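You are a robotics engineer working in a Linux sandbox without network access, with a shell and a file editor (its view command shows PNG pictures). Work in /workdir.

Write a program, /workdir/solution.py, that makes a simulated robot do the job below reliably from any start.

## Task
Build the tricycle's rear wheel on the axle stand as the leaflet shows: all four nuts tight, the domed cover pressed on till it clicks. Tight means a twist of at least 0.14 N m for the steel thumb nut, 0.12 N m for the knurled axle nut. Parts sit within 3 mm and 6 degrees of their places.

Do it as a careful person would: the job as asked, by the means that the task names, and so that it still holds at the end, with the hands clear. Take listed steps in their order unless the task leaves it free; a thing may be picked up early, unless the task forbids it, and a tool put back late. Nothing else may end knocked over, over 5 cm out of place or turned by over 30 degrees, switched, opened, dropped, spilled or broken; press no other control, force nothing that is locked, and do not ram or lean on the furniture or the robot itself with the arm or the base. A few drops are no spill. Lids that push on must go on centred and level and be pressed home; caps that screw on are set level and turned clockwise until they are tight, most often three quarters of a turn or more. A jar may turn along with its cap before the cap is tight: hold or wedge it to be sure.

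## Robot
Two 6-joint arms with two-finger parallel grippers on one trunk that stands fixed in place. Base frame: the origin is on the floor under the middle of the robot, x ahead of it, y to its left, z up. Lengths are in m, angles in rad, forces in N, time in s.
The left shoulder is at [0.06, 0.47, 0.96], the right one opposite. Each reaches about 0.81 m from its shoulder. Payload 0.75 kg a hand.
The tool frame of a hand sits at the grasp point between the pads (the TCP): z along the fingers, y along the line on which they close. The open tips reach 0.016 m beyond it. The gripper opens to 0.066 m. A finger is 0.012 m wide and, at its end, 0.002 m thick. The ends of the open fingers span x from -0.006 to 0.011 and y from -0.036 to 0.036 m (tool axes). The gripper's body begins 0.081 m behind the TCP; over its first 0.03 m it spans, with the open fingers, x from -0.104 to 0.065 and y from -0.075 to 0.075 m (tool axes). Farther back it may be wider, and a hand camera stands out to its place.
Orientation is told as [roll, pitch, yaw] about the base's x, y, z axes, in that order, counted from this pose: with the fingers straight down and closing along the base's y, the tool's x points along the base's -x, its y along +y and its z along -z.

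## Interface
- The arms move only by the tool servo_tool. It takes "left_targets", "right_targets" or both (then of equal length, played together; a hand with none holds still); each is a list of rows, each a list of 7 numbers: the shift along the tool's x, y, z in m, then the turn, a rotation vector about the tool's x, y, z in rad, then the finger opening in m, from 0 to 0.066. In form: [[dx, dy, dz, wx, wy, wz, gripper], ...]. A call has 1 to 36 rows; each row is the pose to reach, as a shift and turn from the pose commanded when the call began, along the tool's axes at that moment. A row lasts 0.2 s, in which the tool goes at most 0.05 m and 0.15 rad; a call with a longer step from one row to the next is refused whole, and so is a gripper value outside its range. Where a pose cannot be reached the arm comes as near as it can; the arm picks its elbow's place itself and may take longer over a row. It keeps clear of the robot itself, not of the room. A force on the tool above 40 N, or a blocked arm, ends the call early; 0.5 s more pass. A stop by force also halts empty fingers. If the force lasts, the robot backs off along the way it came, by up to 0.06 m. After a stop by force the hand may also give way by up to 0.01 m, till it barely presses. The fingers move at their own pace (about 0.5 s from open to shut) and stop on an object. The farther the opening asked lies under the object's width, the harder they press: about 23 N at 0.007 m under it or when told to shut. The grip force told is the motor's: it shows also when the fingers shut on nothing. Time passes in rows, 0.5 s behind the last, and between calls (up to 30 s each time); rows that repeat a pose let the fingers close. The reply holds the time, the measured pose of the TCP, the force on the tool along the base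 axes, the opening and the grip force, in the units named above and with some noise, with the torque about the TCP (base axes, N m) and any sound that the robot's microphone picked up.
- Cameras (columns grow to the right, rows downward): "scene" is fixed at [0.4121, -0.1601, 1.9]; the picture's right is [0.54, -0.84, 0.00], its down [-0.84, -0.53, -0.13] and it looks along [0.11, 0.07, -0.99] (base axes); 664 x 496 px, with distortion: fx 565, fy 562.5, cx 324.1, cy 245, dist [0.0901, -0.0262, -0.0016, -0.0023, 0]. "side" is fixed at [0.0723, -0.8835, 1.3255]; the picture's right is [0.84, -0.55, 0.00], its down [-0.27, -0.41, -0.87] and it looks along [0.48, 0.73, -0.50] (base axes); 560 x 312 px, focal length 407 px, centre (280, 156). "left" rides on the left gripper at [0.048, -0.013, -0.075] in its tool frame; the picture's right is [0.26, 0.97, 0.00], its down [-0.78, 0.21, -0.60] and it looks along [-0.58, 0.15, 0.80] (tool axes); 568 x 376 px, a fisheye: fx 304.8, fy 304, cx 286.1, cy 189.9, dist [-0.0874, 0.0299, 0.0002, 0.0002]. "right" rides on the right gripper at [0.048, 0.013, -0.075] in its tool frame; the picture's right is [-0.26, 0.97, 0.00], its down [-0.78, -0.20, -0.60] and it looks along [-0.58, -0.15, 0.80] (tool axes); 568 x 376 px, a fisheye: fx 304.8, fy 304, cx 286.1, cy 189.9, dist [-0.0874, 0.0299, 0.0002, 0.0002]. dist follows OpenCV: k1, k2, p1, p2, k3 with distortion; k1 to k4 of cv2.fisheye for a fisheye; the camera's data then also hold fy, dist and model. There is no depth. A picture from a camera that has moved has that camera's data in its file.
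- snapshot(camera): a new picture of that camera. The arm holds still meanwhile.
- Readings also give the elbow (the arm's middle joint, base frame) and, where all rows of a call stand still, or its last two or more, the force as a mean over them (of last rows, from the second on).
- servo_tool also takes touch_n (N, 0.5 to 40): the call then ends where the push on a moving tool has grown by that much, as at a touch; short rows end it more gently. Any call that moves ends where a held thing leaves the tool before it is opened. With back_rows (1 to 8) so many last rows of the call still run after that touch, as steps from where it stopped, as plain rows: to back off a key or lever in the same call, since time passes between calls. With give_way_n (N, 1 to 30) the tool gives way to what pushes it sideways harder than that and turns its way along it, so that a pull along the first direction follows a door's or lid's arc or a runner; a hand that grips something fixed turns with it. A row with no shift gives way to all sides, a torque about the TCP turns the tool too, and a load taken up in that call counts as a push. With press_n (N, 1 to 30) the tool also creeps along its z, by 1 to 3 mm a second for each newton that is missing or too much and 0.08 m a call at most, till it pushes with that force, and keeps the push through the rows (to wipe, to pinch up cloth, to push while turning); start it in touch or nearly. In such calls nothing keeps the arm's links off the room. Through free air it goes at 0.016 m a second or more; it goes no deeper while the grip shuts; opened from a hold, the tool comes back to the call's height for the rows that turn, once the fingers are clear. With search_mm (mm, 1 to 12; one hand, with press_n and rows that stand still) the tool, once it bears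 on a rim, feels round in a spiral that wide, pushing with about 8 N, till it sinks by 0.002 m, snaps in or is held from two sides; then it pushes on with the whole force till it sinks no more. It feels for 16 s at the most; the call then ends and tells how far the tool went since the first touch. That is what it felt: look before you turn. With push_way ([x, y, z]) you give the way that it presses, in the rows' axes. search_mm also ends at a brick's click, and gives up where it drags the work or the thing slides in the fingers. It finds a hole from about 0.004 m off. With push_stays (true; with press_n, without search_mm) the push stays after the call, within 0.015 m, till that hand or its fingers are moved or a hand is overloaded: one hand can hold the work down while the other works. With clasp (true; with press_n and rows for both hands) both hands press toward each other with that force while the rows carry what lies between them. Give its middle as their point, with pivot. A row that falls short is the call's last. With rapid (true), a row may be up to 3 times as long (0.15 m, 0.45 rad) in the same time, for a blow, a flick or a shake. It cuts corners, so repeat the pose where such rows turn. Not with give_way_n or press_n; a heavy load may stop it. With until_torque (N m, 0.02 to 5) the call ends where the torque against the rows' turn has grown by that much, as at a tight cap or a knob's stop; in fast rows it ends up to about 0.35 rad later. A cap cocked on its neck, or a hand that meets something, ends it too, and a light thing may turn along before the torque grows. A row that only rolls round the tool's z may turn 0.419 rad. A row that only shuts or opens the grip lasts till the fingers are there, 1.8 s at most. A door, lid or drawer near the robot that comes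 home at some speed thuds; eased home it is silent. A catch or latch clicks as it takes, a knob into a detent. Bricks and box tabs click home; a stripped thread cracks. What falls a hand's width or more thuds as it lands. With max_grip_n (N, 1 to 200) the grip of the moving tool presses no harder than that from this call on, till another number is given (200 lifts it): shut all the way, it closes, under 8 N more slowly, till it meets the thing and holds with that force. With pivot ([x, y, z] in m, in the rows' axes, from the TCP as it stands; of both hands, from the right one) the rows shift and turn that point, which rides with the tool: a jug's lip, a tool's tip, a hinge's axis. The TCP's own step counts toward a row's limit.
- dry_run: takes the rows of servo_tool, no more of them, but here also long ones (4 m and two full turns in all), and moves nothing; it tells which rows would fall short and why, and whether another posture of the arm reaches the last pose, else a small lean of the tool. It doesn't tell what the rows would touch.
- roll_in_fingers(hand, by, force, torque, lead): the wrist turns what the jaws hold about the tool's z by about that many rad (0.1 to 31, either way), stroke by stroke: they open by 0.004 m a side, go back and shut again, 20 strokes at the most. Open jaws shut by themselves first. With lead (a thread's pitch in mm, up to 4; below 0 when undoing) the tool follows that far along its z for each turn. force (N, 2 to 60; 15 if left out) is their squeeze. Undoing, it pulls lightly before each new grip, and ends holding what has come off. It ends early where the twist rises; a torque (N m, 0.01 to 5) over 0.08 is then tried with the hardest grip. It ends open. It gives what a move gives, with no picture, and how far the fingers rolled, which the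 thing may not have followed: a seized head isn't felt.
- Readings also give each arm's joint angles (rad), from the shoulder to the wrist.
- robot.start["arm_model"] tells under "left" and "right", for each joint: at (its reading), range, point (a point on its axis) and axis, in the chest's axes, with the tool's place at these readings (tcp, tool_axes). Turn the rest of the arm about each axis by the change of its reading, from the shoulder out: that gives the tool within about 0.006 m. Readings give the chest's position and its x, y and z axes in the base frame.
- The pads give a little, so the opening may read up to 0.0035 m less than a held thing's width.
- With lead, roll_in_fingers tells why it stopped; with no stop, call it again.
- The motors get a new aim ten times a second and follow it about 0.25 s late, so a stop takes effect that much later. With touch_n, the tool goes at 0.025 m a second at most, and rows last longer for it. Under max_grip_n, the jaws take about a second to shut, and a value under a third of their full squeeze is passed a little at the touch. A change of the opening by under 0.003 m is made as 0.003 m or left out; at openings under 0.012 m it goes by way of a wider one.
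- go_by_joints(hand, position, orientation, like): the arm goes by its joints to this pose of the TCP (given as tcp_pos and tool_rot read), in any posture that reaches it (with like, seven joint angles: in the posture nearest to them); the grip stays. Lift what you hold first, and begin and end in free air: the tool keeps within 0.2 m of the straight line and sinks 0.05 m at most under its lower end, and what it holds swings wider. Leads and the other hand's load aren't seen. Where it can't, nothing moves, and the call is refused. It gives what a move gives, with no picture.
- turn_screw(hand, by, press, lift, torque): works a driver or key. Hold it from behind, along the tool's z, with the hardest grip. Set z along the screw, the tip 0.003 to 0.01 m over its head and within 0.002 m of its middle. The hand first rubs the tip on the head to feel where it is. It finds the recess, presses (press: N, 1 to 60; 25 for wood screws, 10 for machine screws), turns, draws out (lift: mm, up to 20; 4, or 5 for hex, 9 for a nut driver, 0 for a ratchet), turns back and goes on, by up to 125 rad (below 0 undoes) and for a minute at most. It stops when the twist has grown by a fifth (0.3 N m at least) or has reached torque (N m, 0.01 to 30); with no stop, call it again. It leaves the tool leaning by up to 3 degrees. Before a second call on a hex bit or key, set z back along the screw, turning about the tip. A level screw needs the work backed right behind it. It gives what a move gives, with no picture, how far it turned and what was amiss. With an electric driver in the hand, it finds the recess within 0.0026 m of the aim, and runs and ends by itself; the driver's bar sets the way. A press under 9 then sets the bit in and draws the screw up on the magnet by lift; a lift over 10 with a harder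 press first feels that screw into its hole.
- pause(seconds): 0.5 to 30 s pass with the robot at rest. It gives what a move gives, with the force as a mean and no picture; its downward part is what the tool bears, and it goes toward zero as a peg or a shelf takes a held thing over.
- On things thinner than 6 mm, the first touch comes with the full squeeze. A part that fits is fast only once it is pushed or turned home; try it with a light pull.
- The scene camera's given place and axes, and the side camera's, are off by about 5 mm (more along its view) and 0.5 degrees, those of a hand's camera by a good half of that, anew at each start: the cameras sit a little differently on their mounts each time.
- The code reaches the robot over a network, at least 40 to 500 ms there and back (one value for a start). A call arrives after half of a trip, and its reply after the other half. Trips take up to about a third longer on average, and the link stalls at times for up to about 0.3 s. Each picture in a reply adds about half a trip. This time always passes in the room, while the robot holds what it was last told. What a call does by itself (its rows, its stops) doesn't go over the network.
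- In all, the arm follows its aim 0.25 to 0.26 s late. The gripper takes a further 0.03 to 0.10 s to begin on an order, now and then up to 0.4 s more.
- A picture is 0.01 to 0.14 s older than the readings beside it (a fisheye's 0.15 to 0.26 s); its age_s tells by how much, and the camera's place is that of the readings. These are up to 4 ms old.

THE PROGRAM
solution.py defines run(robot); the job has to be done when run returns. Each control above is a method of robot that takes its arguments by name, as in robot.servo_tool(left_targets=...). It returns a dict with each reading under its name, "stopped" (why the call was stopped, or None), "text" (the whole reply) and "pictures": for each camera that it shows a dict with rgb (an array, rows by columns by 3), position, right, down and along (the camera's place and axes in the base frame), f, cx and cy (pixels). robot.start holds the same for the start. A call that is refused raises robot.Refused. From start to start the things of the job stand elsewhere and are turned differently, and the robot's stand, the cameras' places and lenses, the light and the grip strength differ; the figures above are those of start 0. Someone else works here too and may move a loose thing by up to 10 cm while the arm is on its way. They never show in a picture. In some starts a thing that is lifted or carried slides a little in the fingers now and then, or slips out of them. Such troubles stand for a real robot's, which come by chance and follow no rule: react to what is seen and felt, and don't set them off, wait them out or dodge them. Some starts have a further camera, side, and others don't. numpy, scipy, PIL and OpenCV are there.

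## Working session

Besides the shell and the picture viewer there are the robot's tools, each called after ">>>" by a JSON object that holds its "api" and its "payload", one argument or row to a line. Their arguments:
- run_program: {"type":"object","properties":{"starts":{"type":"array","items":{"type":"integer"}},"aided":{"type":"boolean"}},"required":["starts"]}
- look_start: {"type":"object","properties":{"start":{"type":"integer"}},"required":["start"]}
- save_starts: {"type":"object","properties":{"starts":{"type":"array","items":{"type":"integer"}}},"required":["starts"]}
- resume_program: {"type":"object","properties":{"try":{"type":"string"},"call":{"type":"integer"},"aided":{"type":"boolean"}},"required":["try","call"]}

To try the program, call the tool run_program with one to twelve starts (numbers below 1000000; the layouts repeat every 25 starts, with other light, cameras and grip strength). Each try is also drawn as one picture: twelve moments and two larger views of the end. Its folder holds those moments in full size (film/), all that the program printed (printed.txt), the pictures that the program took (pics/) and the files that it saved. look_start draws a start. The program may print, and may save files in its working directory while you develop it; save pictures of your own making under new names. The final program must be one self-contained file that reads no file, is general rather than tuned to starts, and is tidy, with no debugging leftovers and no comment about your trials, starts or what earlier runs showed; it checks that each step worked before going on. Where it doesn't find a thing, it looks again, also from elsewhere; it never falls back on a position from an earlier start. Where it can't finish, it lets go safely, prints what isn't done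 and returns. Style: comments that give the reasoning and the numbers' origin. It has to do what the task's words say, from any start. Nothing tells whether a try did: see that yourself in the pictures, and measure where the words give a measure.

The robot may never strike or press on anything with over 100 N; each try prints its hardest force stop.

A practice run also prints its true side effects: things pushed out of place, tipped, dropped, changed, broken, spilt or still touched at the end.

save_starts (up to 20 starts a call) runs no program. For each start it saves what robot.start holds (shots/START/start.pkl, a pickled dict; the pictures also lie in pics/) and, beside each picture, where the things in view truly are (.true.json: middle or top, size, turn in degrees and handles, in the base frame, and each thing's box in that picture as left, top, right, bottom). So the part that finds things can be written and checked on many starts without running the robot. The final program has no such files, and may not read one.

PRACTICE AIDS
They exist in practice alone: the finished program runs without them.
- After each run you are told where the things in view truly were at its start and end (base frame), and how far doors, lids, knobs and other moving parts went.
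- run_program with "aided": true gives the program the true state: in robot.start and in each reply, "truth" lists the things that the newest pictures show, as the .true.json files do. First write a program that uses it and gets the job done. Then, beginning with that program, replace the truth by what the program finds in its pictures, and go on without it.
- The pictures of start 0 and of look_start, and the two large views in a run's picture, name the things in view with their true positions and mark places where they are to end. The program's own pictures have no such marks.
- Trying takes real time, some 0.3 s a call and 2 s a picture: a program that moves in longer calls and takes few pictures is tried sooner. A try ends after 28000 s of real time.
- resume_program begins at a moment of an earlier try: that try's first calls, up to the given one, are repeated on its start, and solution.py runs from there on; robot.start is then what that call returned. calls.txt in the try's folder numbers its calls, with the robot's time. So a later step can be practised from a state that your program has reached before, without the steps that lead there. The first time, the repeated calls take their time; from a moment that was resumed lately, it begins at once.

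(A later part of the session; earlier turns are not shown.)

```bash
cd /workdir; ls; wc -l src/*.py; cat build.sh; ls exp dev tmp
```

```text
build.sh
dev
exp
last.sh
old
pics
runs
shots
solution.py
src
start0
tmp
    73 src/a_math.py
   317 src/b_fit.py
    83 src/c_shapes.py
   304 src/d_arm.py
   165 src/e_find.py
   317 src/f_bench.py
   296 src/g_handle.py
   403 src/h_job.py
  1958 total
#!/bin/bash
# build.sh [experiment file]: with an experiment, the dev harness is appended
cd /workdir
if [ -n "$1" ]; then cat src/*.py dev/harness.py "$1" > solution.py; else cat src/*.py > solution.py; fi
python3 -c "import ast;ast.parse(open('solution.py').read())" && wc -l solution.py
dev:
again.py
ba.py
feas.py
harness.py
kin0.py
lib.py
lib2.py
lib3.py
plot.py
replay.py
shapes_p.py
x2.py
x3.py

exp:
body.py
e1.py
e10.py
e11.py
e12.py
e13.py
e14.py
e15.py
e16.py
e2.py
e3.py
e4.py
e5.py
e6.py
e7.py
e8.py
e9.py
full.py
r.py

tmp:
a1.py
a2.py
a3.pkl
a3.py
a4.py
ag1.py
b1.py
b2.py
b3.py
b4.py
c2.py
c3.py
cal1.py
crops.py
d1.py
d2.py
e.py
ed.py
f1.py
f1.txt
f2.py
f2.txt
f3.py
f4.py
fr.pkl
fr.py
fr2.py
g1.py
hist.pkl
hv.py
j1.py
j2.py
j3.py
j4.py
j5.py
j6.py
j7.py
k1.py
k2.py
kdata.pkl
l2.py
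lay.py
leaf.png
leaf.py
lg.py
m1.png
m2.png
mem.py
mont.py
o1
o2
p.png
p2.png
q.png
r1.py
rc.py
rc2.py
rec.pkl
rows.pkl
s1.py
s2.py
s3.py
st1.py
st2.py
state.pkl
state2.pkl
t.py
t1.py
t13.py
t14.py
t15.py
t16.py
t2.py
t3.py
v1.py
v2.py
v3.py
v4.py
v5.py
v6.py
v7.py
vw.py
z.py
```

```bash
cd /workdir; cat src/a_math.py src/b_fit.py
```

```text
import copy
import itertools

import cv2
import numpy as np
from scipy.ndimage import distance_transform_edt
from scipy.spatial.transform import Rotation

MM = 1e-3
DEG = np.pi / 180
UP = np.array([0.0, 0.0, 1.0])
FINGERS_DOWN = np.diag([-1.0, 1.0, -1.0])   # tool axes at roll = pitch = yaw = 0


# ----------------------------------------------------------------- small maths

def norm(v):
    return float(np.linalg.norm(v))


def unit(v):
    return v / (np.linalg.norm(v, axis=-1, keepdims=True) + 1e-12)


def cross(a, b):
    return a[..., [1, 2, 0]] * b[..., [2, 0, 1]] - a[..., [2, 0, 1]] * b[..., [1, 2, 0]]


def skew(w):
    return np.array([[0, -w[2], w[1]], [w[2], 0, -w[0]], [-w[1], w[0], 0.0]])


def turn(w):
    """Rotation matrix of a rotation vector."""
    angle, K = norm(w), skew(w)
    if angle < 1e-9:
        return np.eye(3) + K
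    return np.eye(3) + np.sin(angle) / angle * K + (1 - np.cos(angle)) / angle ** 2 * K @ K


def rotvec(R):
    return Rotation.from_matrix(R).as_rotvec()


def swing(a, b):
    """Smallest rotation that takes direction a to direction b."""
    axis = cross(a, b)
    if norm(axis) < 1e-9:
        axis = 1e-9 * cross(a, np.array([0.6, 0.8, 0.0]))
    return turn(axis / norm(axis) * np.arctan2(norm(axis), a @ b))


def wrap(angle, period=2 * np.pi):
    return (angle + period / 2) % period - period / 2


def heading(azimuth):
    return np.array([np.cos(azimuth), np.sin(azimuth), 0.0])


def azimuth_of(v):
    return float(np.arctan2(v[1], v[0]))


def bearing(R):
    """The azimuth that a hand faces."""
    return azimuth_of(cross(R[:, 1], UP))


def leaning(azimuth, lean):
    """Tool axes with the fingers leant from straight down towards `azimuth`; they close level."""
    return turn(UP * azimuth) @ turn(np.array([0, -lean, 0.0])) @ FINGERS_DOWN


# ------------------------------------------------------- pictures and edge fits

class View:
    """One picture with its lens and the present estimate of the camera's pose."""

    def __init__(self, picture, cast=1.0):
        self.rgb = (np.asarray(picture["rgb"]) / cast).astype(np.float32)
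        self.smooth = cv2.GaussianBlur(self.rgb, (0, 0), 0.6)
        self.height, self.width = self.rgb.shape[:2]
        self.focal = np.array([picture["f"], picture.get("fy", picture["f"])], float)
        self.centre = np.array([picture["cx"], picture["cy"]], float) - 0.5
        self.dist = np.array(picture.get("dist", np.zeros(5)), float)
        self.fisheye = picture.get("model") == "fisheye"
        axes = np.array([picture["right"], picture["down"], picture["along"]], float).T
        self.R = Rotation.from_matrix(axes).as_matrix()
        self.p = np.array(picture["position"], float)
        self.hidden = np.zeros((self.height, self.width), bool)   # pixels that show the robot
        if self.fisheye:
            # The lens's image circle ends near the corners; beyond it all is black.
            v, u = np.mgrid[:self.height, :self.width]
            self.hidden = np.hypot(u - self.centre[0], v - self.centre[1]) > 0.98 * self.focal[0]
        self.prior = self.field = None

    def edges(self):
        if self.field is None:
            self.field = edge_map(self, 1.0)
        return self.field

    def project(self, X):
        x, y, z = np.moveaxis((X - self.p) @ self.R, -1, 0)
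        k = self.dist
        if self.fisheye:
            r = np.hypot(x, y) + 1e-12
            a = np.arctan2(r, z)
            s = a * a
            gain = a * (1 + s * (k[0] + s * (k[1] + s * (k[2] + s * k[3])))) / r
            return np.stack([x * gain, y * gain], -1) * self.focal + self.centre
        z = np.maximum(z, 1e-3)
        x, y = x / z, y / z
        s = np.minimum(x * x + y * y, 1.5)
        gain = 1 + s * (k[0] + s * (k[1] + s * k[4]))
        return np.stack([x * gain + 2 * k[2] * x * y + k[3] * (s + 2 * x * x),
                         y * gain + k[2] * (s + 2 * y * y) + 2 * k[3] * x * y], -1) * self.focal + self.centre

    def rays(self, uv):
        """Unit directions, in the world, of the pixels uv."""
        K = np.array([[self.focal[0], 0, self.centre[0]], [0, self.focal[1], self.centre[1]], [0, 0, 1]])
        undistort = cv2.fisheye.undistortPoints if self.fisheye else cv2.undistortPoints
        xy = undistort(np.asarray(uv, float).reshape(-1, 1, 2), K, self.dist).reshape(-1, 2)
        return unit(np.c_[xy, np.ones(len(xy))]) @ self.R.T

    def on_plane(self, uv, z):
        d = self.rays(uv)
        return self.p + d * ((z - self.p[2]) / d[:, 2])[:, None]

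    def shows(self, uv, border=3):
        u, v = np.rint(uv[..., 0]).astype(int), np.rint(uv[..., 1]).astype(int)
        inside = (u >= border) & (u < self.width - border) & (v >= border) & (v < self.height - border)
        return inside & ~self.hidden[np.clip(v, 0, self.height - 1), np.clip(u, 0, self.width - 1)]

    def sample(self, uv, image=None):
        image = self.smooth if image is None else image
        flat = uv.reshape(-1, 2).astype(np.float32)
        grid = np.resize(flat, (len(flat) // 1024 + 1, 1024, 2))
        out = cv2.remap(image, grid, None, cv2.INTER_LINEAR, borderMode=cv2.BORDER_REPLICATE)
        return out.reshape((-1,) + image.shape[2:])[:len(flat)].reshape(uv.shape[:-1] + image.shape[2:])


def colour_cast(picture):
    """The tint that a camera gives to grey. The table is the bluest of the large, lit surfaces."""
    rgb = cv2.resize(np.asarray(picture["rgb"]), (64, 48), interpolation=cv2.INTER_AREA).reshape(-1, 3) + 1.0
    rgb = rgb[(rgb.min(1) > 60) & (rgb.max(1) < 235)]
    warmth = rgb[:, 0] / rgb[:, 2]
    low, high = np.percentile(warmth, (8, 25))
    grey = np.median(rgb[(warmth >= low) & (warmth <= high)], 0)
    return grey / grey.mean()


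class Shape:
    """A part's form in its own frame (mm in, m stored): solids that hide, and edges that show.

    tubes: (x, y, inner radius, outer radius, bottom, top); boxes: (low corner, high corner);
    rings: (x, y, radius, height), round edges; walls: (x, y, radius, bottom, top), cylinders whose
    two outlines show; lines: (from, to), straight edges; bends: (radius of the fillet's middle,
    its height, fillet radius, +1 above or -1 below), rounded outer shoulders.
    """

    def __init__(self, tubes=(), boxes=(), rings=(), walls=(), lines=(), bends=()):
        self.tubes = np.array(tubes, float).reshape(-1, 6) * MM
        self.boxes = np.array(boxes, float).reshape(-1, 2, 3) * MM
        self.rings = np.array(rings, float).reshape(-1, 4) * MM
        self.walls = np.array(walls, float).reshape(-1, 5) * MM
        self.lines = np.array(lines, float).reshape(-1, 2, 3) * MM
        self.bends = np.array(bends, float).reshape(-1, 4) * MM

    def joined(self, other, place, central, names=("tubes", "rings", "walls")):
        """This shape with what of another one, upright at `place`, is centred on the z axis, or is not."""
        x, y, z = place
        shifts = {"tubes": (x, y, 0, 0, z, z), "rings": (x, y, 0, z), "walls": (x, y, 0, z, z)}
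        both = copy.copy(self)
        for name in names:
            rows = getattr(other, name) + shifts[name]
            rows = rows[(np.hypot(rows[:, 0], rows[:, 1]) < 1 * MM) == central]
            setattr(both, name, np.vstack([getattr(self, name), rows]))
        return both

    def outline(self, eye, step):
        """Edge points seen from `eye`, `step` radians apart: places, tangents, the edge's number."""
        points, tangents = [], []

        def straight(a, b):
            n = int(np.clip(norm(b - a) / (step * norm((a + b) / 2 - eye)), 2, 120))
            points.append(a + np.outer((np.arange(n) + 0.5) / n, b - a))
            tangents.append(np.tile(unit(b - a), (n, 1)))

        def spokes(centre, r):
            n = int(np.clip(2 * np.pi * r / (step * norm(centre - eye)), 10, 200))
            a = np.arange(n) * 2 * np.pi / n
            return np.c_[np.cos(a), np.sin(a), 0 * a]

        for x, y, r, z in self.rings:
            out = spokes(np.array([x, y, z]), r)
            points.append((x, y, z) + r * out)
            tangents.append(cross(UP, out))
        for x, y, r, z0, z1 in self.walls:
            to_eye = eye[:2] - (x, y)
            half = np.arccos(min(r / (norm(to_eye) + 1e-9), 1.0))
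            for side in (1, -1):
                foot = np.array([x, y, 0]) + r * heading(azimuth_of(to_eye) + side * half)
                straight(*(foot + UP * z for z in (z0, z1)[::side]))
        for a, b in self.lines:
            straight(a, b)
        for r, z, fillet, side in self.bends:
            out = spokes(UP * z, r + fillet)
            sight = eye - (r * out + UP * z)
            facing = unit(np.outer((sight * out).sum(1), -UP) + sight[:, 2:] * out) * np.sign(sight[:, 2:])
            keep = facing[:, 2] * side >= 0     # where the fillet's surface turns away from the eye
            points.append((r * out + UP * z + fillet * facing)[keep])
            tangents.append(cross(facing, unit(sight))[keep])
        number = np.concatenate([np.full(len(p), i) for i, p in enumerate(points)])
        return np.vstack(points), np.vstack(tangents), number

    def blocks(self, X, eye, slack=0.15 * MM):
        """Which sight lines from the points X to `eye` pass through a solid."""
        d = eye - X
        d[np.abs(d) < 1e-9] = 1e-9
        hit = np.zeros(len(X), bool)
        if len(self.tubes):
            x, y, inner, outer, z0, z1 = (c[:, None] for c in self.tubes.T)
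            ox, oy = X[:, 0] - x, X[:, 1] - y
            a, b, c = d[:, 0] ** 2 + d[:, 1] ** 2, ox * d[:, 0] + oy * d[:, 1], ox * ox + oy * oy
            root = np.sqrt(np.maximum(b * b - a * (c - (outer - slack) ** 2), 0))
            ta, tb = (z0 + slack - X[:, 2]) / d[:, 2], (z1 - slack - X[:, 2]) / d[:, 2]
            t0 = np.maximum(np.maximum(np.minimum(ta, tb), (-b - root) / a), 0)
            t1 = np.minimum(np.minimum(np.maximum(ta, tb), (-b + root) / a), 1)
            widest = np.maximum(a * t0 * t0 + 2 * b * t0 + c, a * t1 * t1 + 2 * b * t1 + c)
            hit |= ((t1 > t0) & (widest > (inner + slack) ** 2)).any(0)
        for low, high in self.boxes:
            ta, tb = (low + slack - X) / d, (high - slack - X) / d
            hit |= np.minimum(np.maximum(ta, tb).min(1), 1) > np.maximum(np.minimum(ta, tb).max(1), 0)
        return hit

    def distance(self, X):
        """From the points X to the nearest solid; 0 inside."""
        gaps = [np.linalg.norm(np.maximum(np.maximum(low - X, X - high), 0), axis=1) for low, high in self.boxes]
        for x, y, inner, outer, z0, z1 in self.tubes:
            r = np.hypot(X[:, 0] - x, X[:, 1] - y)
            gaps.append(np.hypot(r - np.clip(r, inner, outer), X[:, 2] - np.clip(X[:, 2], z0, z1)))
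        return np.min(gaps, 0)


class Body:
    """A shape at a pose. `prior` (set by `expect`) frees it in a fit."""

    def __init__(self, kind, p, R=None):
        self.kind, self.shape = kind, SHAPES.get(kind) or Shape()
        self.p = np.array(p, float)
        self.R = np.eye(3) if R is None else np.array(R)
        self.prior, self.resting, self.merit, self.match = None, False, 0.0, 1.0
        self.views = []     # the pictures that last showed it from close by

    def copy(self):
        return copy.copy(self)

    def within(self, p, R):
        """This body as seen from the frame at p, R."""
        return Body(self.kind, (self.p - p) @ R, R.T @ self.R)

    def borne_by(self, p, R):
        """Where this body is when the frame that it is given in is at p, R."""
        return Body(self.kind, p + R @ self.p, R @ self.R)

    @property
    def middle(self):
        return self.p + self.axis * HEIGHT[self.kind] / 2

    @property
    def axis(self):
        return self.R[:, 2]

    @property
    def tilt(self):
        return float(np.arccos(np.clip(self.R[2, 2], -1, 1)))


def expect(thing, shift, tilt, spin=None, axes=np.eye(3)):
    """Free a body or view in the next fit, with these deviations about its present pose."""
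    sigma = np.r_[np.broadcast_to(shift, 3), tilt, tilt, tilt if spin is None else spin]
    frame = np.kron(np.eye(2), axes)
    thing.prior = (thing.p.copy(), thing.R.copy(), frame @ np.diag(sigma ** -2.0) @ frame.T)
    return thing


def visible_edges(view, body, others=(), spacing=3.0):
    """The body's edge points that the view shows: own-frame places, pixels, pixel normals, numbers."""
    local, tangent, number = body.shape.outline((view.p - body.p) @ body.R, spacing / view.focal[0])
    X = body.p + local @ body.R.T
    uv = view.project(X)
    keep = np.flatnonzero(view.shows(uv) & ((X - view.p) @ view.R[:, 2] > 0.01))
    for other in [body] + [o for o in others if o is not body]:
        keep = keep[~other.shape.blocks((X[keep] - other.p) @ other.R, (view.p - other.p) @ other.R)]
    along = unit(view.project(X[keep] + 1e-4 * tangent[keep] @ body.R.T) - uv[keep])
    return local[keep], uv[keep], along[:, ::-1] * (1, -1), number[keep]


def find_edges(view, uv, normal, reach):
    """Along each normal, the offset (px) of the best colour edge within `reach`, and its strength."""
    s = np.arange(-reach - 1.5, reach + 1.51, 0.5)
    line = uv[:, None] + s[None, :, None] * normal[:, None]
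    along = (normal[:, ::-1] * (1, -1))[:, None]
    colour = sum(view.sample(line + k * along) for k in (-1.2, 0, 1.2)) / 3
    step = np.linalg.norm(colour[:, 4:] - colour[:, :-4], axis=2) / 2
    # Dark parts have weak edges in absolute terms, so steps count relative to the brightness.
    step /= np.sqrt(colour[:, 2:-2].mean(2) / 100 + 0.25)
    s, middle = s[3:-3], step[:, 1:-1]
    peak = (middle >= step[:, :-2]) & (middle > step[:, 2:]) & view.shows(line[:, 3:-3], 1)
    merit = np.where(peak, middle / (middle + EDGE_STEP), 0) * np.exp(-0.5 * (s / (0.8 * reach)) ** 2)
    i, row = merit.argmax(1), np.arange(len(uv))
    a, b, c = step[row, i], step[row, i + 1], step[row, i + 2]
    offset = s[i] + 0.25 * np.clip((a - c) / np.minimum(a - 2 * b + c, -1e-6), -1, 1)
    return offset, np.where(merit[row, i] > 0, b * b / (b * b + EDGE_STEP ** 2), 0)


EDGE_STEP = 7.0     # colour change per pixel that counts as half an edge; grain gives about 2
EDGE_SIGMA = 0.8    # px; neighbours err together, so more than the scatter of about 0.3 px


def fit(views, bodies, reaches=(5, 3, 2, 1.5), hiders=()):
    """Move the freed views and bodies until the bodies' edges lie on those of the pictures.

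    Each gets `match` (share of the visible outline that lies on an edge), `all_round` (the same
    for the edges of the worst direction) and `seen` (how many points that is of). Each freed thing
    gets `cov`, its 6 x 6 covariance (shift, turn).
    """
    free = [t for t in list(views) + list(bodies) if t.prior is not None]
    slot = {id(t): slice(6 * i, 6 * i + 6) for i, t in enumerate(free)}
    for reach in reaches:
        groups = []
        for view in views:
            for body in bodies:
                local, uv, normal, _ = visible_edges(view, body, list(bodies) + list(hiders))
                if len(uv):
                    offset, strength = find_edges(view, uv, normal, reach)
                    groups.append((view, body, local, uv + normal * offset[:, None], normal, strength))
        for _ in range(3):
            H, g = np.zeros((6 * len(free),) * 2), np.zeros(6 * len(free))
            for t in free:
                p, R, information = t.prior
                H[slot[id(t)], slot[id(t)]] = information
                g[slot[id(t)]] = information @ np.r_[p - t.p, rotvec(R @ t.R.T)]
            for t in list(views) + list(bodies):
                t.tally = np.zeros((2, 2, 2))
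            for view, body, local, target, normal, strength in groups:
                X = body.p + local @ body.R.T
                uv = view.project(X + 1e-5 * np.vstack([np.zeros(3), np.eye(3)])[:, None])
                miss = ((target - uv[0]) * normal).sum(1)
                grad = ((uv[1:] - uv[0]) * normal).sum(2).T / 1e-5
                J = np.zeros((len(X), len(g)))
                for t, sign in ((body, 1), (view, -1)):
                    if t.prior is not None:
                        J[:, slot[id(t)]] = sign * np.c_[grad, cross(X - t.p, grad)]
                    t.tally += [normal.T * (strength / (1 + (miss / 0.9) ** 4)) @ normal, normal.T @ normal]
                weight = strength / (1 + (miss / (0.3 * reach)) ** 2) ** 2 / EDGE_SIGMA ** 2
                H += J.T @ (J * weight[:, None])
                g += J.T @ (weight * miss)
            if not free:
                break
            change = np.linalg.solve(H, g)
            for t in free:
                t.p = t.p + change[slot[id(t)]][:3]
                t.R = turn(change[slot[id(t)]][3:]) @ t.R
    for t in list(views) + list(bodies):
        found, drawn = t.tally
        t.seen = round(np.trace(drawn))
        t.match = np.trace(found) / max(t.seen, 1)
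        t.all_round = np.linalg.eigvals(np.linalg.solve(drawn + np.eye(2), found)).real.min()
    covariance = np.linalg.inv(H)
    for t in free:
        t.cov, t.prior = covariance[slot[id(t)], slot[id(t)]], None


def edge_map(view, blur):
    """Per pixel, how much of an edge is there and which way it runs (as a doubled angle)."""
    gx, gy = (cv2.Sobel(view.smooth, cv2.CV_32F, *order, scale=1 / 8) for order in ((1, 0), (0, 1)))
    xx, yy, xy = (gx * gx).sum(2), (gy * gy).sum(2), (gx * gy).sum(2)
    total = xx + yy + EDGE_STEP ** 2 * (view.smooth.mean(2) / 100 + 0.25)
    field = np.dstack([xx - yy, 2 * xy]) / total[..., None]
    field[view.hidden] = 0
    return cv2.GaussianBlur(field, (0, 0), blur)


def edge_agreement(view, field, uv, normal):
    """For each of many guesses (first axis of uv): how well the edges there run as the model's."""
    doubled = np.stack([normal[..., 0] ** 2 - normal[..., 1] ** 2, 2 * normal[..., 0] * normal[..., 1]], -1)
    return ((view.sample(uv, field) * doubled).sum(-1) * view.shows(uv, 1)).mean(-1)
```

```bash
cd /workdir; cat src/c_shapes.py src/d_arm.py
```

```text
# ------------------------------------------------------------------- the parts
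# Sizes in mm, measured from close pictures of the parts. Each frame has its origin in the middle
# of the part's underside and z along its axis, the way up that the leaflet shows.

def rim(middle, x, y, z):
    corners = [(middle + x, y, z), (middle - x, y, z), (middle - x, -y, z), (middle + x, -y, z)]
    return list(zip(corners, corners[1:] + corners[:1]))


def sleeve(bore, radius, height, chamfer):
    low, high = chamfer, height - chamfer
    return Shape(tubes=[(0, 0, bore, radius, low, high)], walls=[(0, 0, radius, low, high)],
                 rings=[(0, 0, r, z) for r in (bore, radius) for z in (low, high)])


def stand(x):
    return dict(boxes=[((x - 49.6, -64.8, 0), (x + 49.6, 64.8, 14.6))],
                lines=rim(x, 49.6, 64.8, 14.6) + rim(x, 50, 65, 0),
                tubes=[(x, 0, 0, 13.1, 14, 23.4), (x, 0, 0, 4.8, 22, 81), (x, 0, 0, 2.9, 80, 92.8)],
                rings=[(x, 0, 13.1, 22.6), (x, 0, 2.9, 92.8)], walls=[(x, 0, 4.8, 24, 80), (x, 0, 3.9, 83, 91)])


STUD_CIRCLE = 44.1 * MM
STUDS = [STUD_CIRCLE / MM * heading(a * DEG)[:2] for a in (0, 120, 240)]
# In the board's frame: the place of the axle, and that of the bare one of the board's two pegs.
AXLE, PEG = np.array([(40, 0, 0), (-110, 290, 0)]) * MM
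BOARD = dict(boxes=[((-159.6, -390, -8.5), (159.6, 390, 0))], lines=rim(0, 159.6, 390, 0) + rim(0, 160, 390, -8.5))
SHAPES = {
    "board": Shape(**BOARD),
    "stand": Shape(**stand(0)),
    "fixture": Shape(**{name: BOARD.get(name, []) + rows for name, rows in stand(AXLE[0] / MM).items()}),
    "pegs": Shape(tubes=[(0, 0, 0, 4.2, 0, 13), (0, -60, 0, 4.2, 0, 13)], rings=[(0, 0, 4.2, 13)],
                  walls=[(0, 0, 4.2, 0, 13)]),
    "collar": sleeve(4.9, 10.7, 12, 0.6),
    "studded disc": Shape(
        tubes=[(0, 0, 5, 73.1, 0, 1.3), (0, 0, 5, 65.6, 0, 12), (0, 0, 7, 10.8, 12, 31.4)]
        + [(*s, 0, 1.7, 12, 27.8) for s in STUDS],
        rings=[(0, 0, 73.1, 1.3), (0, 0, 65.6, 12), (0, 0, 10.8, 31.4), (0, 0, 7, 31.4)],
        walls=[(0, 0, 10.8, 13, 31)] + [(*s, 1.8, 13, 27) for s in STUDS]),
    "tyre": Shape(tubes=[(0, 0, 67, 77, 0.9, 20.8), (0, 0, 67, 84, 7, 14)],
                  rings=[(0, 0, 66.6, 20.8), (0, 0, 67, 0.9)],
                  bends=[(79.2, 14.1, 6.7, 1), (79.2, 7, 6.7, -1)]),
    "drilled disc": Shape(
        tubes=[(0, 0, 63.1, 73.2, 12, 13.5), (0, 0, 63.1, 65.6, 0, 12), (0, 0, 11.3, 65.6, 0, 2.7),
               (0, 0, 11.3, 16.1, 0, 15.7)],
        rings=[(0, 0, 73.2, 13.2), (0, 0, 63.1, 13.5), (0, 0, 16.1, 15.7), (0, 0, 11.3, 15.7)]
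        + [(*s, 3.3, 2.7) for s in STUDS]),
    "thumb nut": Shape(
        tubes=[(0, 0, 2.3, 9.9, 11, 18), (0, 0, 2.3, 9.3, 9.2, 20), (0, 0, 2.3, 7, 0, 9.2)],
        rings=[(0, 0, 9.3, 20), (0, 0, 2.3, 20), (0, 0, 9.3, 9.2), (0, 0, 7, 0), (0, 0, 2.3, 0)],
        walls=[(0, 0, 9.9, 11, 18), (0, 0, 7, 0, 9.2)]),
    "bush": Shape(tubes=[(0, 0, 4.9, 13, 10, 18), (0, 0, 4.9, 6.8, 0, 10)],
                  rings=[(0, 0, 13, 18), (0, 0, 4.9, 18), (0, 0, 13, 10), (0, 0, 6.8, 0), (0, 0, 4.9, 0)],
                  walls=[(0, 0, 13, 10, 18), (0, 0, 6.8, 0, 10)]),
    "washer": sleeve(5.55, 19.6, 5.1, 0),
    "axle nut": sleeve(3.7, 10.4, 12, 0.1),
    "cover": Shape(tubes=[(0, 0, 0, 19, 0, 13.8), (0, 0, 0, 14, 13, 19)], walls=[(0, 0, 19, 0, 13.8)],
                   rings=[(0, 0, 19, 0), (0, 0, 19, 13.8)], bends=[(10.4, 12.9, 8.2, 1)]),
    # A finger's three clearest edges, in the tool frame, from the face that grips.
    **{f"finger {s}": Shape(lines=[((7.5, 0, 16.3), (-1, 0, 16.3)),
                                   ((-1.8, 0.25 * s, 14), (-19.5, 5.15 * s, -35)),
                                   ((9, 3.25 * s, 14), (17, 19.7 * s, -25))]) for s in (1, -1)},
}
RADIUS = {"collar": 10.7, "studded disc": 73.1, "tyre": 86, "drilled disc": 73.2, "thumb nut": 10,
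          "bush": 13, "washer": 19.6, "axle nut": 10.6, "cover": 19}
HEIGHT = {"collar": 12, "studded disc": 32, "tyre": 21.5, "drilled disc": 16, "thumb nut": 20,
          "bush": 18, "washer": 5, "axle nut": 12, "cover": 21}
RADIUS, HEIGHT = ({kind: size * MM for kind, size in table.items()} for table in (RADIUS, HEIGHT))
BOARD_THICKNESS = 8.5 * MM
PEG_SHOULDER = 8 * MM       # the washer waits on a peg, this far above the board

# The corners of one finger's two convex pieces, blade and root: tool x, y from the gripping face, z.
FINGER = [np.array(piece) * MM for piece in (
    [(8.5, 0, 16.3), (-1, 0, 16.3), (8.5, 2.3, 16.3), (-1, 2.3, 16.3),
     (19.8, 5.4, -38.6), (19.8, 25.4, -38.6), (-20.8, 5.4, -38.6), (-16, 22, -38.6)],
    [(x, y, z) for x, z in ((20, -38.6), (25, -42), (27.5, -50), (25, -58), (19, -62), (19, -80), (-24, -80),
                            (-24, -46), (-20.8, -38.6)) for y in (5.4 - 0.105 * (z + 38.6), 29)])]
# The gripper's body: its rail, the camera's side and the block opposite (spans from the data sheet).
PALM = np.array([(x, y, z) for z in (-81, -111) for x, half in ((-104, 30), (-65, 30), (-25, 75), (25, 75), (65, 30))
                 for y in np.linspace(-half, half, 7)]
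                + [(x, y, -70) for x in (40, 58) for y in (-26, -13, 0, 13, 26)]) * MM


# ---------------------------------------------------------------------- the arms

class Trouble(Exception):
    """The job can't go on, and why."""


class Mishap(Trouble):
    """A step went wrong, but may be tried again."""


ACROSS = np.array([0.0, 1.0, 0.0])
WIDE_OPEN = 66 * MM
# Joint angles here: waist, upper arm from the upright, elbow bend, forearm roll, wrist pitch, hand
# roll. The bounds keep off the stops, the straight elbow and the straight wrist, where it would flip.
LOWEST = np.array([-2.0, -1.0, 0.28, -2.6, 0.3, -2.8])
HIGHEST = np.array([2.0, 1.36, 2.7, 2.6, 2.1, 2.8])
RESERVE = np.array([0, 0.06, 0.12, 0, 0.15, 0])     # what they leave for a part that is otherwise out of reach
# Each joint is a spring between its aim and its angle, with dry friction. The figures are fitted to
# the readings of free moves and pushes; "lever" is that of the hand's weight about the joint, in m.
STIFFNESS = np.array([72, 265, 227, 10.4, 37, 10.4])            # N m per rad
FRICTION = np.array([5.8, 2, 2, 1.6, 2, 4]) * 1e-3              # rad that a moving joint trails its aim
FRICTION_PER_LEVER = np.array([0, 23, 21, 26, 9, 0]) * 1e-3     # and more under load
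SAG_PER_LEVER = np.array([0, 43, 36, 69, 23, 0]) * 1e-3
SCATTER = np.array([1, 3, 3, 2.5, 2.5, 3]) * 1e-3               # of where a joint comes to rest
JITTER = 0.8 * MM                                               # and of the place that the motors aim for
# What sets the true hand apart from the read one, with its usual size: the joints' zeros, the shift
# and turn of the arm's foot against the bench, and the shift and turn of the camera on the hand.
ERROR_SIZES = np.array([0.015] * 3 + [0.04] * 3 + [0.010] * 3 + [0.010] * 3 + [0.0025] * 3 + [0.004] * 3)


class Arm:
    """One arm: its kinematics, what its pictures have told of its errors, and its moves."""

    def __init__(self, robot, side):
        self.robot, self.side = robot, side
        model = robot.start["arm_model"][side]
        point = np.array(model["point"])
        self.shoulder = point[1] + robot.start["chest position"]
        self.links = [norm(point[3] - point[1]), norm(point[5] - point[3]), norm(model["tcp"] - point[5])]
        self.errors, self.error_cov = np.zeros(18), np.diag(ERROR_SIZES ** 2)
        self.sounds = ""
        self.read(robot.start)
        self.opening, self.friction = WIDE_OPEN, FRICTION.copy()
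        # Rows count from the commanded pose, which no reading tells; `aim` is the estimate of it.
        # The doubt is that of its shift and turn, and of each joint's friction.
        self.doubt = np.diag(np.r_[np.zeros(6), 0.3 * (FRICTION + 0.3 * FRICTION_PER_LEVER)] ** 2)
        self.guess_aim()
        self.mounts = []                        # the camera in the tool frame, as the readings give it
        self.cast = None                        # the camera's tint
        self.held = None                        # the part in the fingers, in the tool frame

    # Kinematics as read.

    def chain(self, q):
        """TCP, tool axes and the 6 x 6 Jacobian at the joint angles q."""
        p, R, points, axes = self.shoulder, np.eye(3), [], []
        upper, fore, hand = self.links
        for angle, axis, length in zip(q, (UP, ACROSS, ACROSS, UP, ACROSS, UP), (0, upper, fore, 0, hand, 0)):
            points.append(p)
            axes.append(R @ axis)
            R = R @ turn(axis * angle)
            p = p + R[:, 2] * length
        axes = np.array(axes)
        return p, R, np.vstack([cross(axes, p - np.array(points)).T, axes.T])

    def angles(self, p, R):
        upper, fore, hand = self.links
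        wrist = p - R[:, 2] * hand - self.shoulder
        bend = np.arccos(np.clip((wrist @ wrist - upper ** 2 - fore ** 2) / (2 * upper * fore), -1, 1))
        waist = azimuth_of(wrist)
        lift = (np.arctan2(norm(wrist[:2]), wrist[2])
                - np.arctan2(fore * np.sin(bend), upper + fore * np.cos(bend)))
        W = (turn(UP * waist) @ turn(ACROSS * (lift + bend))).T @ R
        return np.array([waist, lift, bend, np.arctan2(W[1, 2], W[0, 2]), np.arccos(np.clip(W[2, 2], -1, 1)),
                         np.arctan2(W[2, 1], -W[2, 0])])

    def read(self, reply):
        R = Rotation.from_euler("xyz", reply[self.side + "_tool_rot"]).as_matrix() @ FINGERS_DOWN
        self.q = self.angles(np.array(reply[self.side + "_tcp_pos"]), R)
        self.width = reply[self.side + "_gripper_width"]
        self.sounds += reply.get("heard") or ""

    # Kinematics as calibrated.

    def pose(self, q=None):
        """Where the hand truly is, in the bench's frame."""
        p, R, _ = self.chain((self.q if q is None else q) + self.errors[:6])
        foot = turn(self.errors[9:12])
        return self.shoulder + self.errors[6:9] + foot @ (p - self.shoulder), foot @ R

    def solve(self, p, R):
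        foot = turn(self.errors[9:12])
        return self.angles(self.shoulder + (p - self.shoulder - self.errors[6:9]) @ foot,
                           foot.T @ R) - self.errors[:6]

    def slack(self, p, R, stretch=False):
        """How far (rad) the joint nearest to its bound is inside it; below 0 the pose is out of reach."""
        q = self.solve(p, R)
        return (np.minimum(q - LOWEST, HIGHEST - q) + stretch * RESERVE).min()

    def mount(self):
        p, R = (np.mean(values, 0) for values in zip(*self.mounts))
        return p, Rotation.from_matrix(R).as_matrix()

    def camera(self, q):
        """The camera's true pose, and how it changes (shift, turn) with each of the errors."""
        p, R = self.pose(q)
        offset, axes = self.mount()
        eye = p + R @ (offset + self.errors[12:15])
        joints = self.chain(q + self.errors[:6])[2]
        J = np.zeros((6, 18))
        J[:, :6] = np.vstack([joints[:3] - skew(eye - p) @ joints[3:], joints[3:]])
        J[:, 6:12] = np.block([[np.eye(3), -skew(eye - self.shoulder)], [np.zeros((3, 3)), np.eye(3)]])
        J[:, 12:] = np.kron(np.eye(2), R)
        return eye, R @ turn(self.errors[15:]) @ axes, J

    def hand_in(self, view):
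        """The hand's pose when the view was taken, from the camera's."""
        offset, axes = self.mount()
        R = view.R @ (turn(self.errors[15:]) @ axes).T
        return view.p - R @ (offset + self.errors[12:15]), R

    def calibrate_mount(self, picture):
        """The fingers show where the camera sits on the hand."""
        view = self.view_of(picture)
        view.hidden = View(picture).hidden
        offset, axes = self.mount()
        view.p, view.R = offset, axes
        fingers = [Body(f"finger {s}", ACROSS * s * self.width / 2) for s in (1, -1)]
        edges = [visible_edges(view, finger) for finger in fingers]
        points = np.vstack([finger.p + edge[0] for finger, edge in zip(fingers, edges)])
        shifts = np.mgrid[-8:8.1:0.8, -7:7.1:0.8, -9:9.1:1.5].reshape(3, -1).T * MM
        score = edge_agreement(view, edge_map(view, 1.5), view.project(points - shifts[:, None]),
                               np.vstack([edge[2] for edge in edges]))
        expect(view, ERROR_SIZES[12], ERROR_SIZES[15])
        view.p = offset + shifts[score.argmax()]
        fit([view], fingers, (5, 4, 3, 2, 1.5))
        if view.match < 0.7:
            return False
        self.errors[12:] = np.r_[view.p - offset, rotvec(view.R @ axes.T)]
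        self.error_cov[12:, 12:] = view.cov + np.diag([0.3 * MM] * 3 + [0.001] * 3) ** 2
        return True

    def view_of(self, picture):
        """The picture as a View at the calibrated pose, with the fingers masked out."""
        view = View(picture, 1.0 if self.cast is None else self.cast)
        p, R, _ = self.chain(self.q)
        self.mounts.append(((view.p - p) @ R, R.T @ view.R))
        offset, axes = self.mount()
        R = view.R @ axes.T
        view.q = self.q = self.angles(view.p - R @ offset, R)     # the picture has the newest reading
        # The joints creep and flex a little between pictures, so old pictures slowly lose weight.
        self.error_cov[6:12, 6:12] += np.diag([0.3 * MM] * 3 + [0.0004] * 3) ** 2
        self.expect_view(view)
        p, R = self.pose()
        mask = np.zeros(view.hidden.shape, np.uint8)
        share = np.linspace(0, 1, 5)[:, None, None, None]     # straight edges bend in a fisheye
        for side in (1, -1):
            for piece in FINGER:
                corners = (piece + ACROSS * self.width / 2) * (1, side, 1)
                points = (corners[:, None] * share + corners * (1 - share)).reshape(-1, 3)
                cv2.fillConvexPoly(mask, cv2.convexHull(view.project(p + points @ R.T).astype(np.int32)), 1)
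        view.hidden |= cv2.dilate(mask, np.ones((7, 7))) > 0
        return view

    def expect_view(self, view):
        """Set a view to the camera's calibrated pose, free to move by as much as that is in doubt."""
        view.p, view.R, J = self.camera(view.q)
        view.cov = J @ self.error_cov @ J.T + np.diag([0.15 * MM] * 3 + [0.0006] * 3) ** 2
        view.prior, view.placed = (view.p.copy(), view.R.copy(), np.linalg.inv(view.cov)), False
        return view.prior

    def snapshot(self):
        picture = self.robot.snapshot(camera=self.side)["pictures"][self.side]
        if self.cast is None:       # the first picture is a wide one, with the table in it
            self.cast = colour_cast(picture)
        return self.view_of(picture)

    def learn(self, view, prior):
        """Kalman step: take the view's fitted pose into the errors."""
        p, R, information = prior
        gain = self.error_cov @ self.camera(view.q)[2].T @ information
        self.errors += gain @ np.r_[view.p - p, rotvec(view.R @ R.T)]
        self.error_cov -= gain @ (np.linalg.inv(information) - view.cov) @ gain.T

    # The commanded pose.

    def lead(self, q, way):
        """How far the aim is ahead of joints that slide up (way 1) or down (-1) in angle, or hang free (0)."""
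        lever = -self.chain(q)[2][2]
        return way * np.maximum(self.friction + FRICTION_PER_LEVER * np.abs(lever), 5e-4) - SAG_PER_LEVER * lever

    def aim_change(self):
        """How the joints' aims change with a shift of the commanded pose and a turn about the shoulder."""
        p, _, J = self.chain(self.aim)
        return np.linalg.solve(J, np.block([[np.eye(3), -skew(p - self.shoulder)], [np.zeros((3, 3)), np.eye(3)]]))

    def guess_aim(self):
        """Start afresh: the aim lies somewhere within each joint's friction."""
        self.aim = self.q + self.lead(self.q, 0)
        band = np.linalg.solve(self.aim_change(), np.diag(self.lead(self.q, 1) - self.lead(self.q, 0)))
        self.doubt[:6], self.doubt[:, :6] = 0, 0
        self.doubt[:6, :6] = band @ band.T

    def track_aim(self, miss, way, far):
        """Kalman step after a free move `far` long: where the joints came to rest tells of aim and friction."""
        self.doubt += np.diag([0.15 * MM + 0.02 * far] * 3 + [2e-4 + 0.02 * far] * 3 + [1e-4] * 6) ** 2
        H = np.c_[self.aim_change(), -np.diag(way)]
        noise = np.diag(SCATTER / np.maximum(np.abs(way), 0.05)) ** 2   # a joint that stood still tells nothing
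        noise += JITTER ** 2 * H[:, :3] @ H[:, :3].T
        gain = self.doubt @ H.T @ np.linalg.inv(H @ self.doubt @ H.T + noise)
        change = gain @ np.clip(miss, -0.04, 0.04)
        self.aim, self.friction = self.aim + H[:, :6] @ change[:6], self.friction + change[6:]
        self.doubt -= gain @ H @ self.doubt

    # Moves.

    def send(self, aims, **options):
        """Play these joint aims as rows, cut to the rows' limits. False if `until_torque` ended it."""
        rows, last, pace = [], self.aim, 3 if options.get("rapid") else 1
        for aim in aims:
            (p0, R0, _), (p1, R1, _) = self.chain(last), self.chain(aim)
            n = int(max(norm(p1 - p0) / 0.044, norm(rotvec(R0.T @ R1)) / 0.138) / pace) + 1
            rows += [last + (aim - last) * (i + 1) / n for i in range(n)]
            last = aim
        while rows:
            part, rows = rows[:36], rows[36:]
            p0, R0, _ = self.chain(self.aim)
            targets = [[*((p - p0) @ R0).tolist(), *rotvec(R0.T @ R).tolist(), float(self.opening)]
                       for p, R, _ in map(self.chain, part)]
            reply = self.robot.servo_tool(**{self.side + "_targets": targets}, **options)
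            self.read(reply)
            if reply["stopped"]:
                self.guess_aim()    # a stop sets the commanded pose anew
                if "torque grew" in reply["stopped"]:
                    return False
                raise Mishap(reply["stopped"])
            self.aim = part[-1]
        return True

    def follow(self, path, rest=1, free=True, opening=None, **options):
        """Take the joints along `path`, leading each by its friction.

        `rest`: rows to stand still at the end. `free`: nothing is touched. With an `opening`, the
        fingers go there before the arm moves.
        """
        start, last, way, aims = self.pose()[0], self.q, np.zeros(6), []
        if opening is not None:
            self.opening, aims = opening, [self.aim]
        for q in path:
            # A joint with no way to go is aimed at the middle of its friction, where jitter moves it least.
            way += np.minimum(np.abs(q - last) / 0.003, 1) * (np.sign(q - last) - way)
            aims.append(q + self.lead(q, way))
            last = q
        if not self.send(aims + aims[-1:] * rest, **options):
            return False
        if free and rest:
            self.track_aim(self.q - last, way, norm(self.pose()[0] - start))
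        return True

    def push(self, force):
        """Lean on what the hand touches with this force (N); with none, take all strain off it."""
        torques = self.chain(self.q)[2][:3].T @ (force * np.ones(3))
        aim = self.q + self.lead(self.q, np.clip(torques / 0.1, -1, 1)) + torques / STIFFNESS
        self.send([self.aim + (aim - self.aim) * share for share in (0.35, 0.7, 1, 1)])

    def line(self, p, R, step=0.03, start=None):
        """Joint angles along the straight way to a pose, eased at both ends."""
        p0, R0 = start or self.pose()
        w = rotvec(R @ R0.T)
        n = int(max(norm(p - p0) / step, norm(w) / 0.1)) + 1
        return [self.solve(p0 + (p - p0) * s, turn(w * s) @ R0) for s in eased(n)]

    def move(self, p, R, step=0.03, **options):
        return self.follow(self.line(p, R, step), **options)

    def arc(self, start, end, step=0.04):
        """A long way: straight in the joints, which never takes the wrist through its flip."""
        (p0, R0), (p1, R1) = self.pose(start), self.pose(end)
        n = int(max(norm(p1 - p0) / step, norm(rotvec(R1 @ R0.T)) / 0.11, np.abs(end - start).max() / 0.2)) + 1
        return [start + (end - start) * s for s in eased(n)]

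    def settle(self, p, R, tolerance, tries, step):
        """Go to a pose and correct until the TCP is within `tolerance` (m; one, or one per axis)."""
        for tried in range(tries):
            if norm((self.pose()[0] - p) / tolerance) < 1 + 0.15 * tried:
                break
            self.move(p, R, step, rest=2)

    def rise(self, height, rest=0):
        p, R = self.pose()
        self.move(p + UP * height, R, 0.012, rest=rest)

    def grip(self, opening):
        self.opening = float(np.clip(opening, 0, WIDE_OPEN))
        self.send([self.aim])


def eased(n):
    """Shares of a way in about n steps; longer ways get short first and last steps against sway."""
    steps = np.ones(n) if n < 3 else np.r_[0.4, np.ones(n - 1), 0.4, 0.2]
    return np.cumsum(steps) / steps.sum()
```

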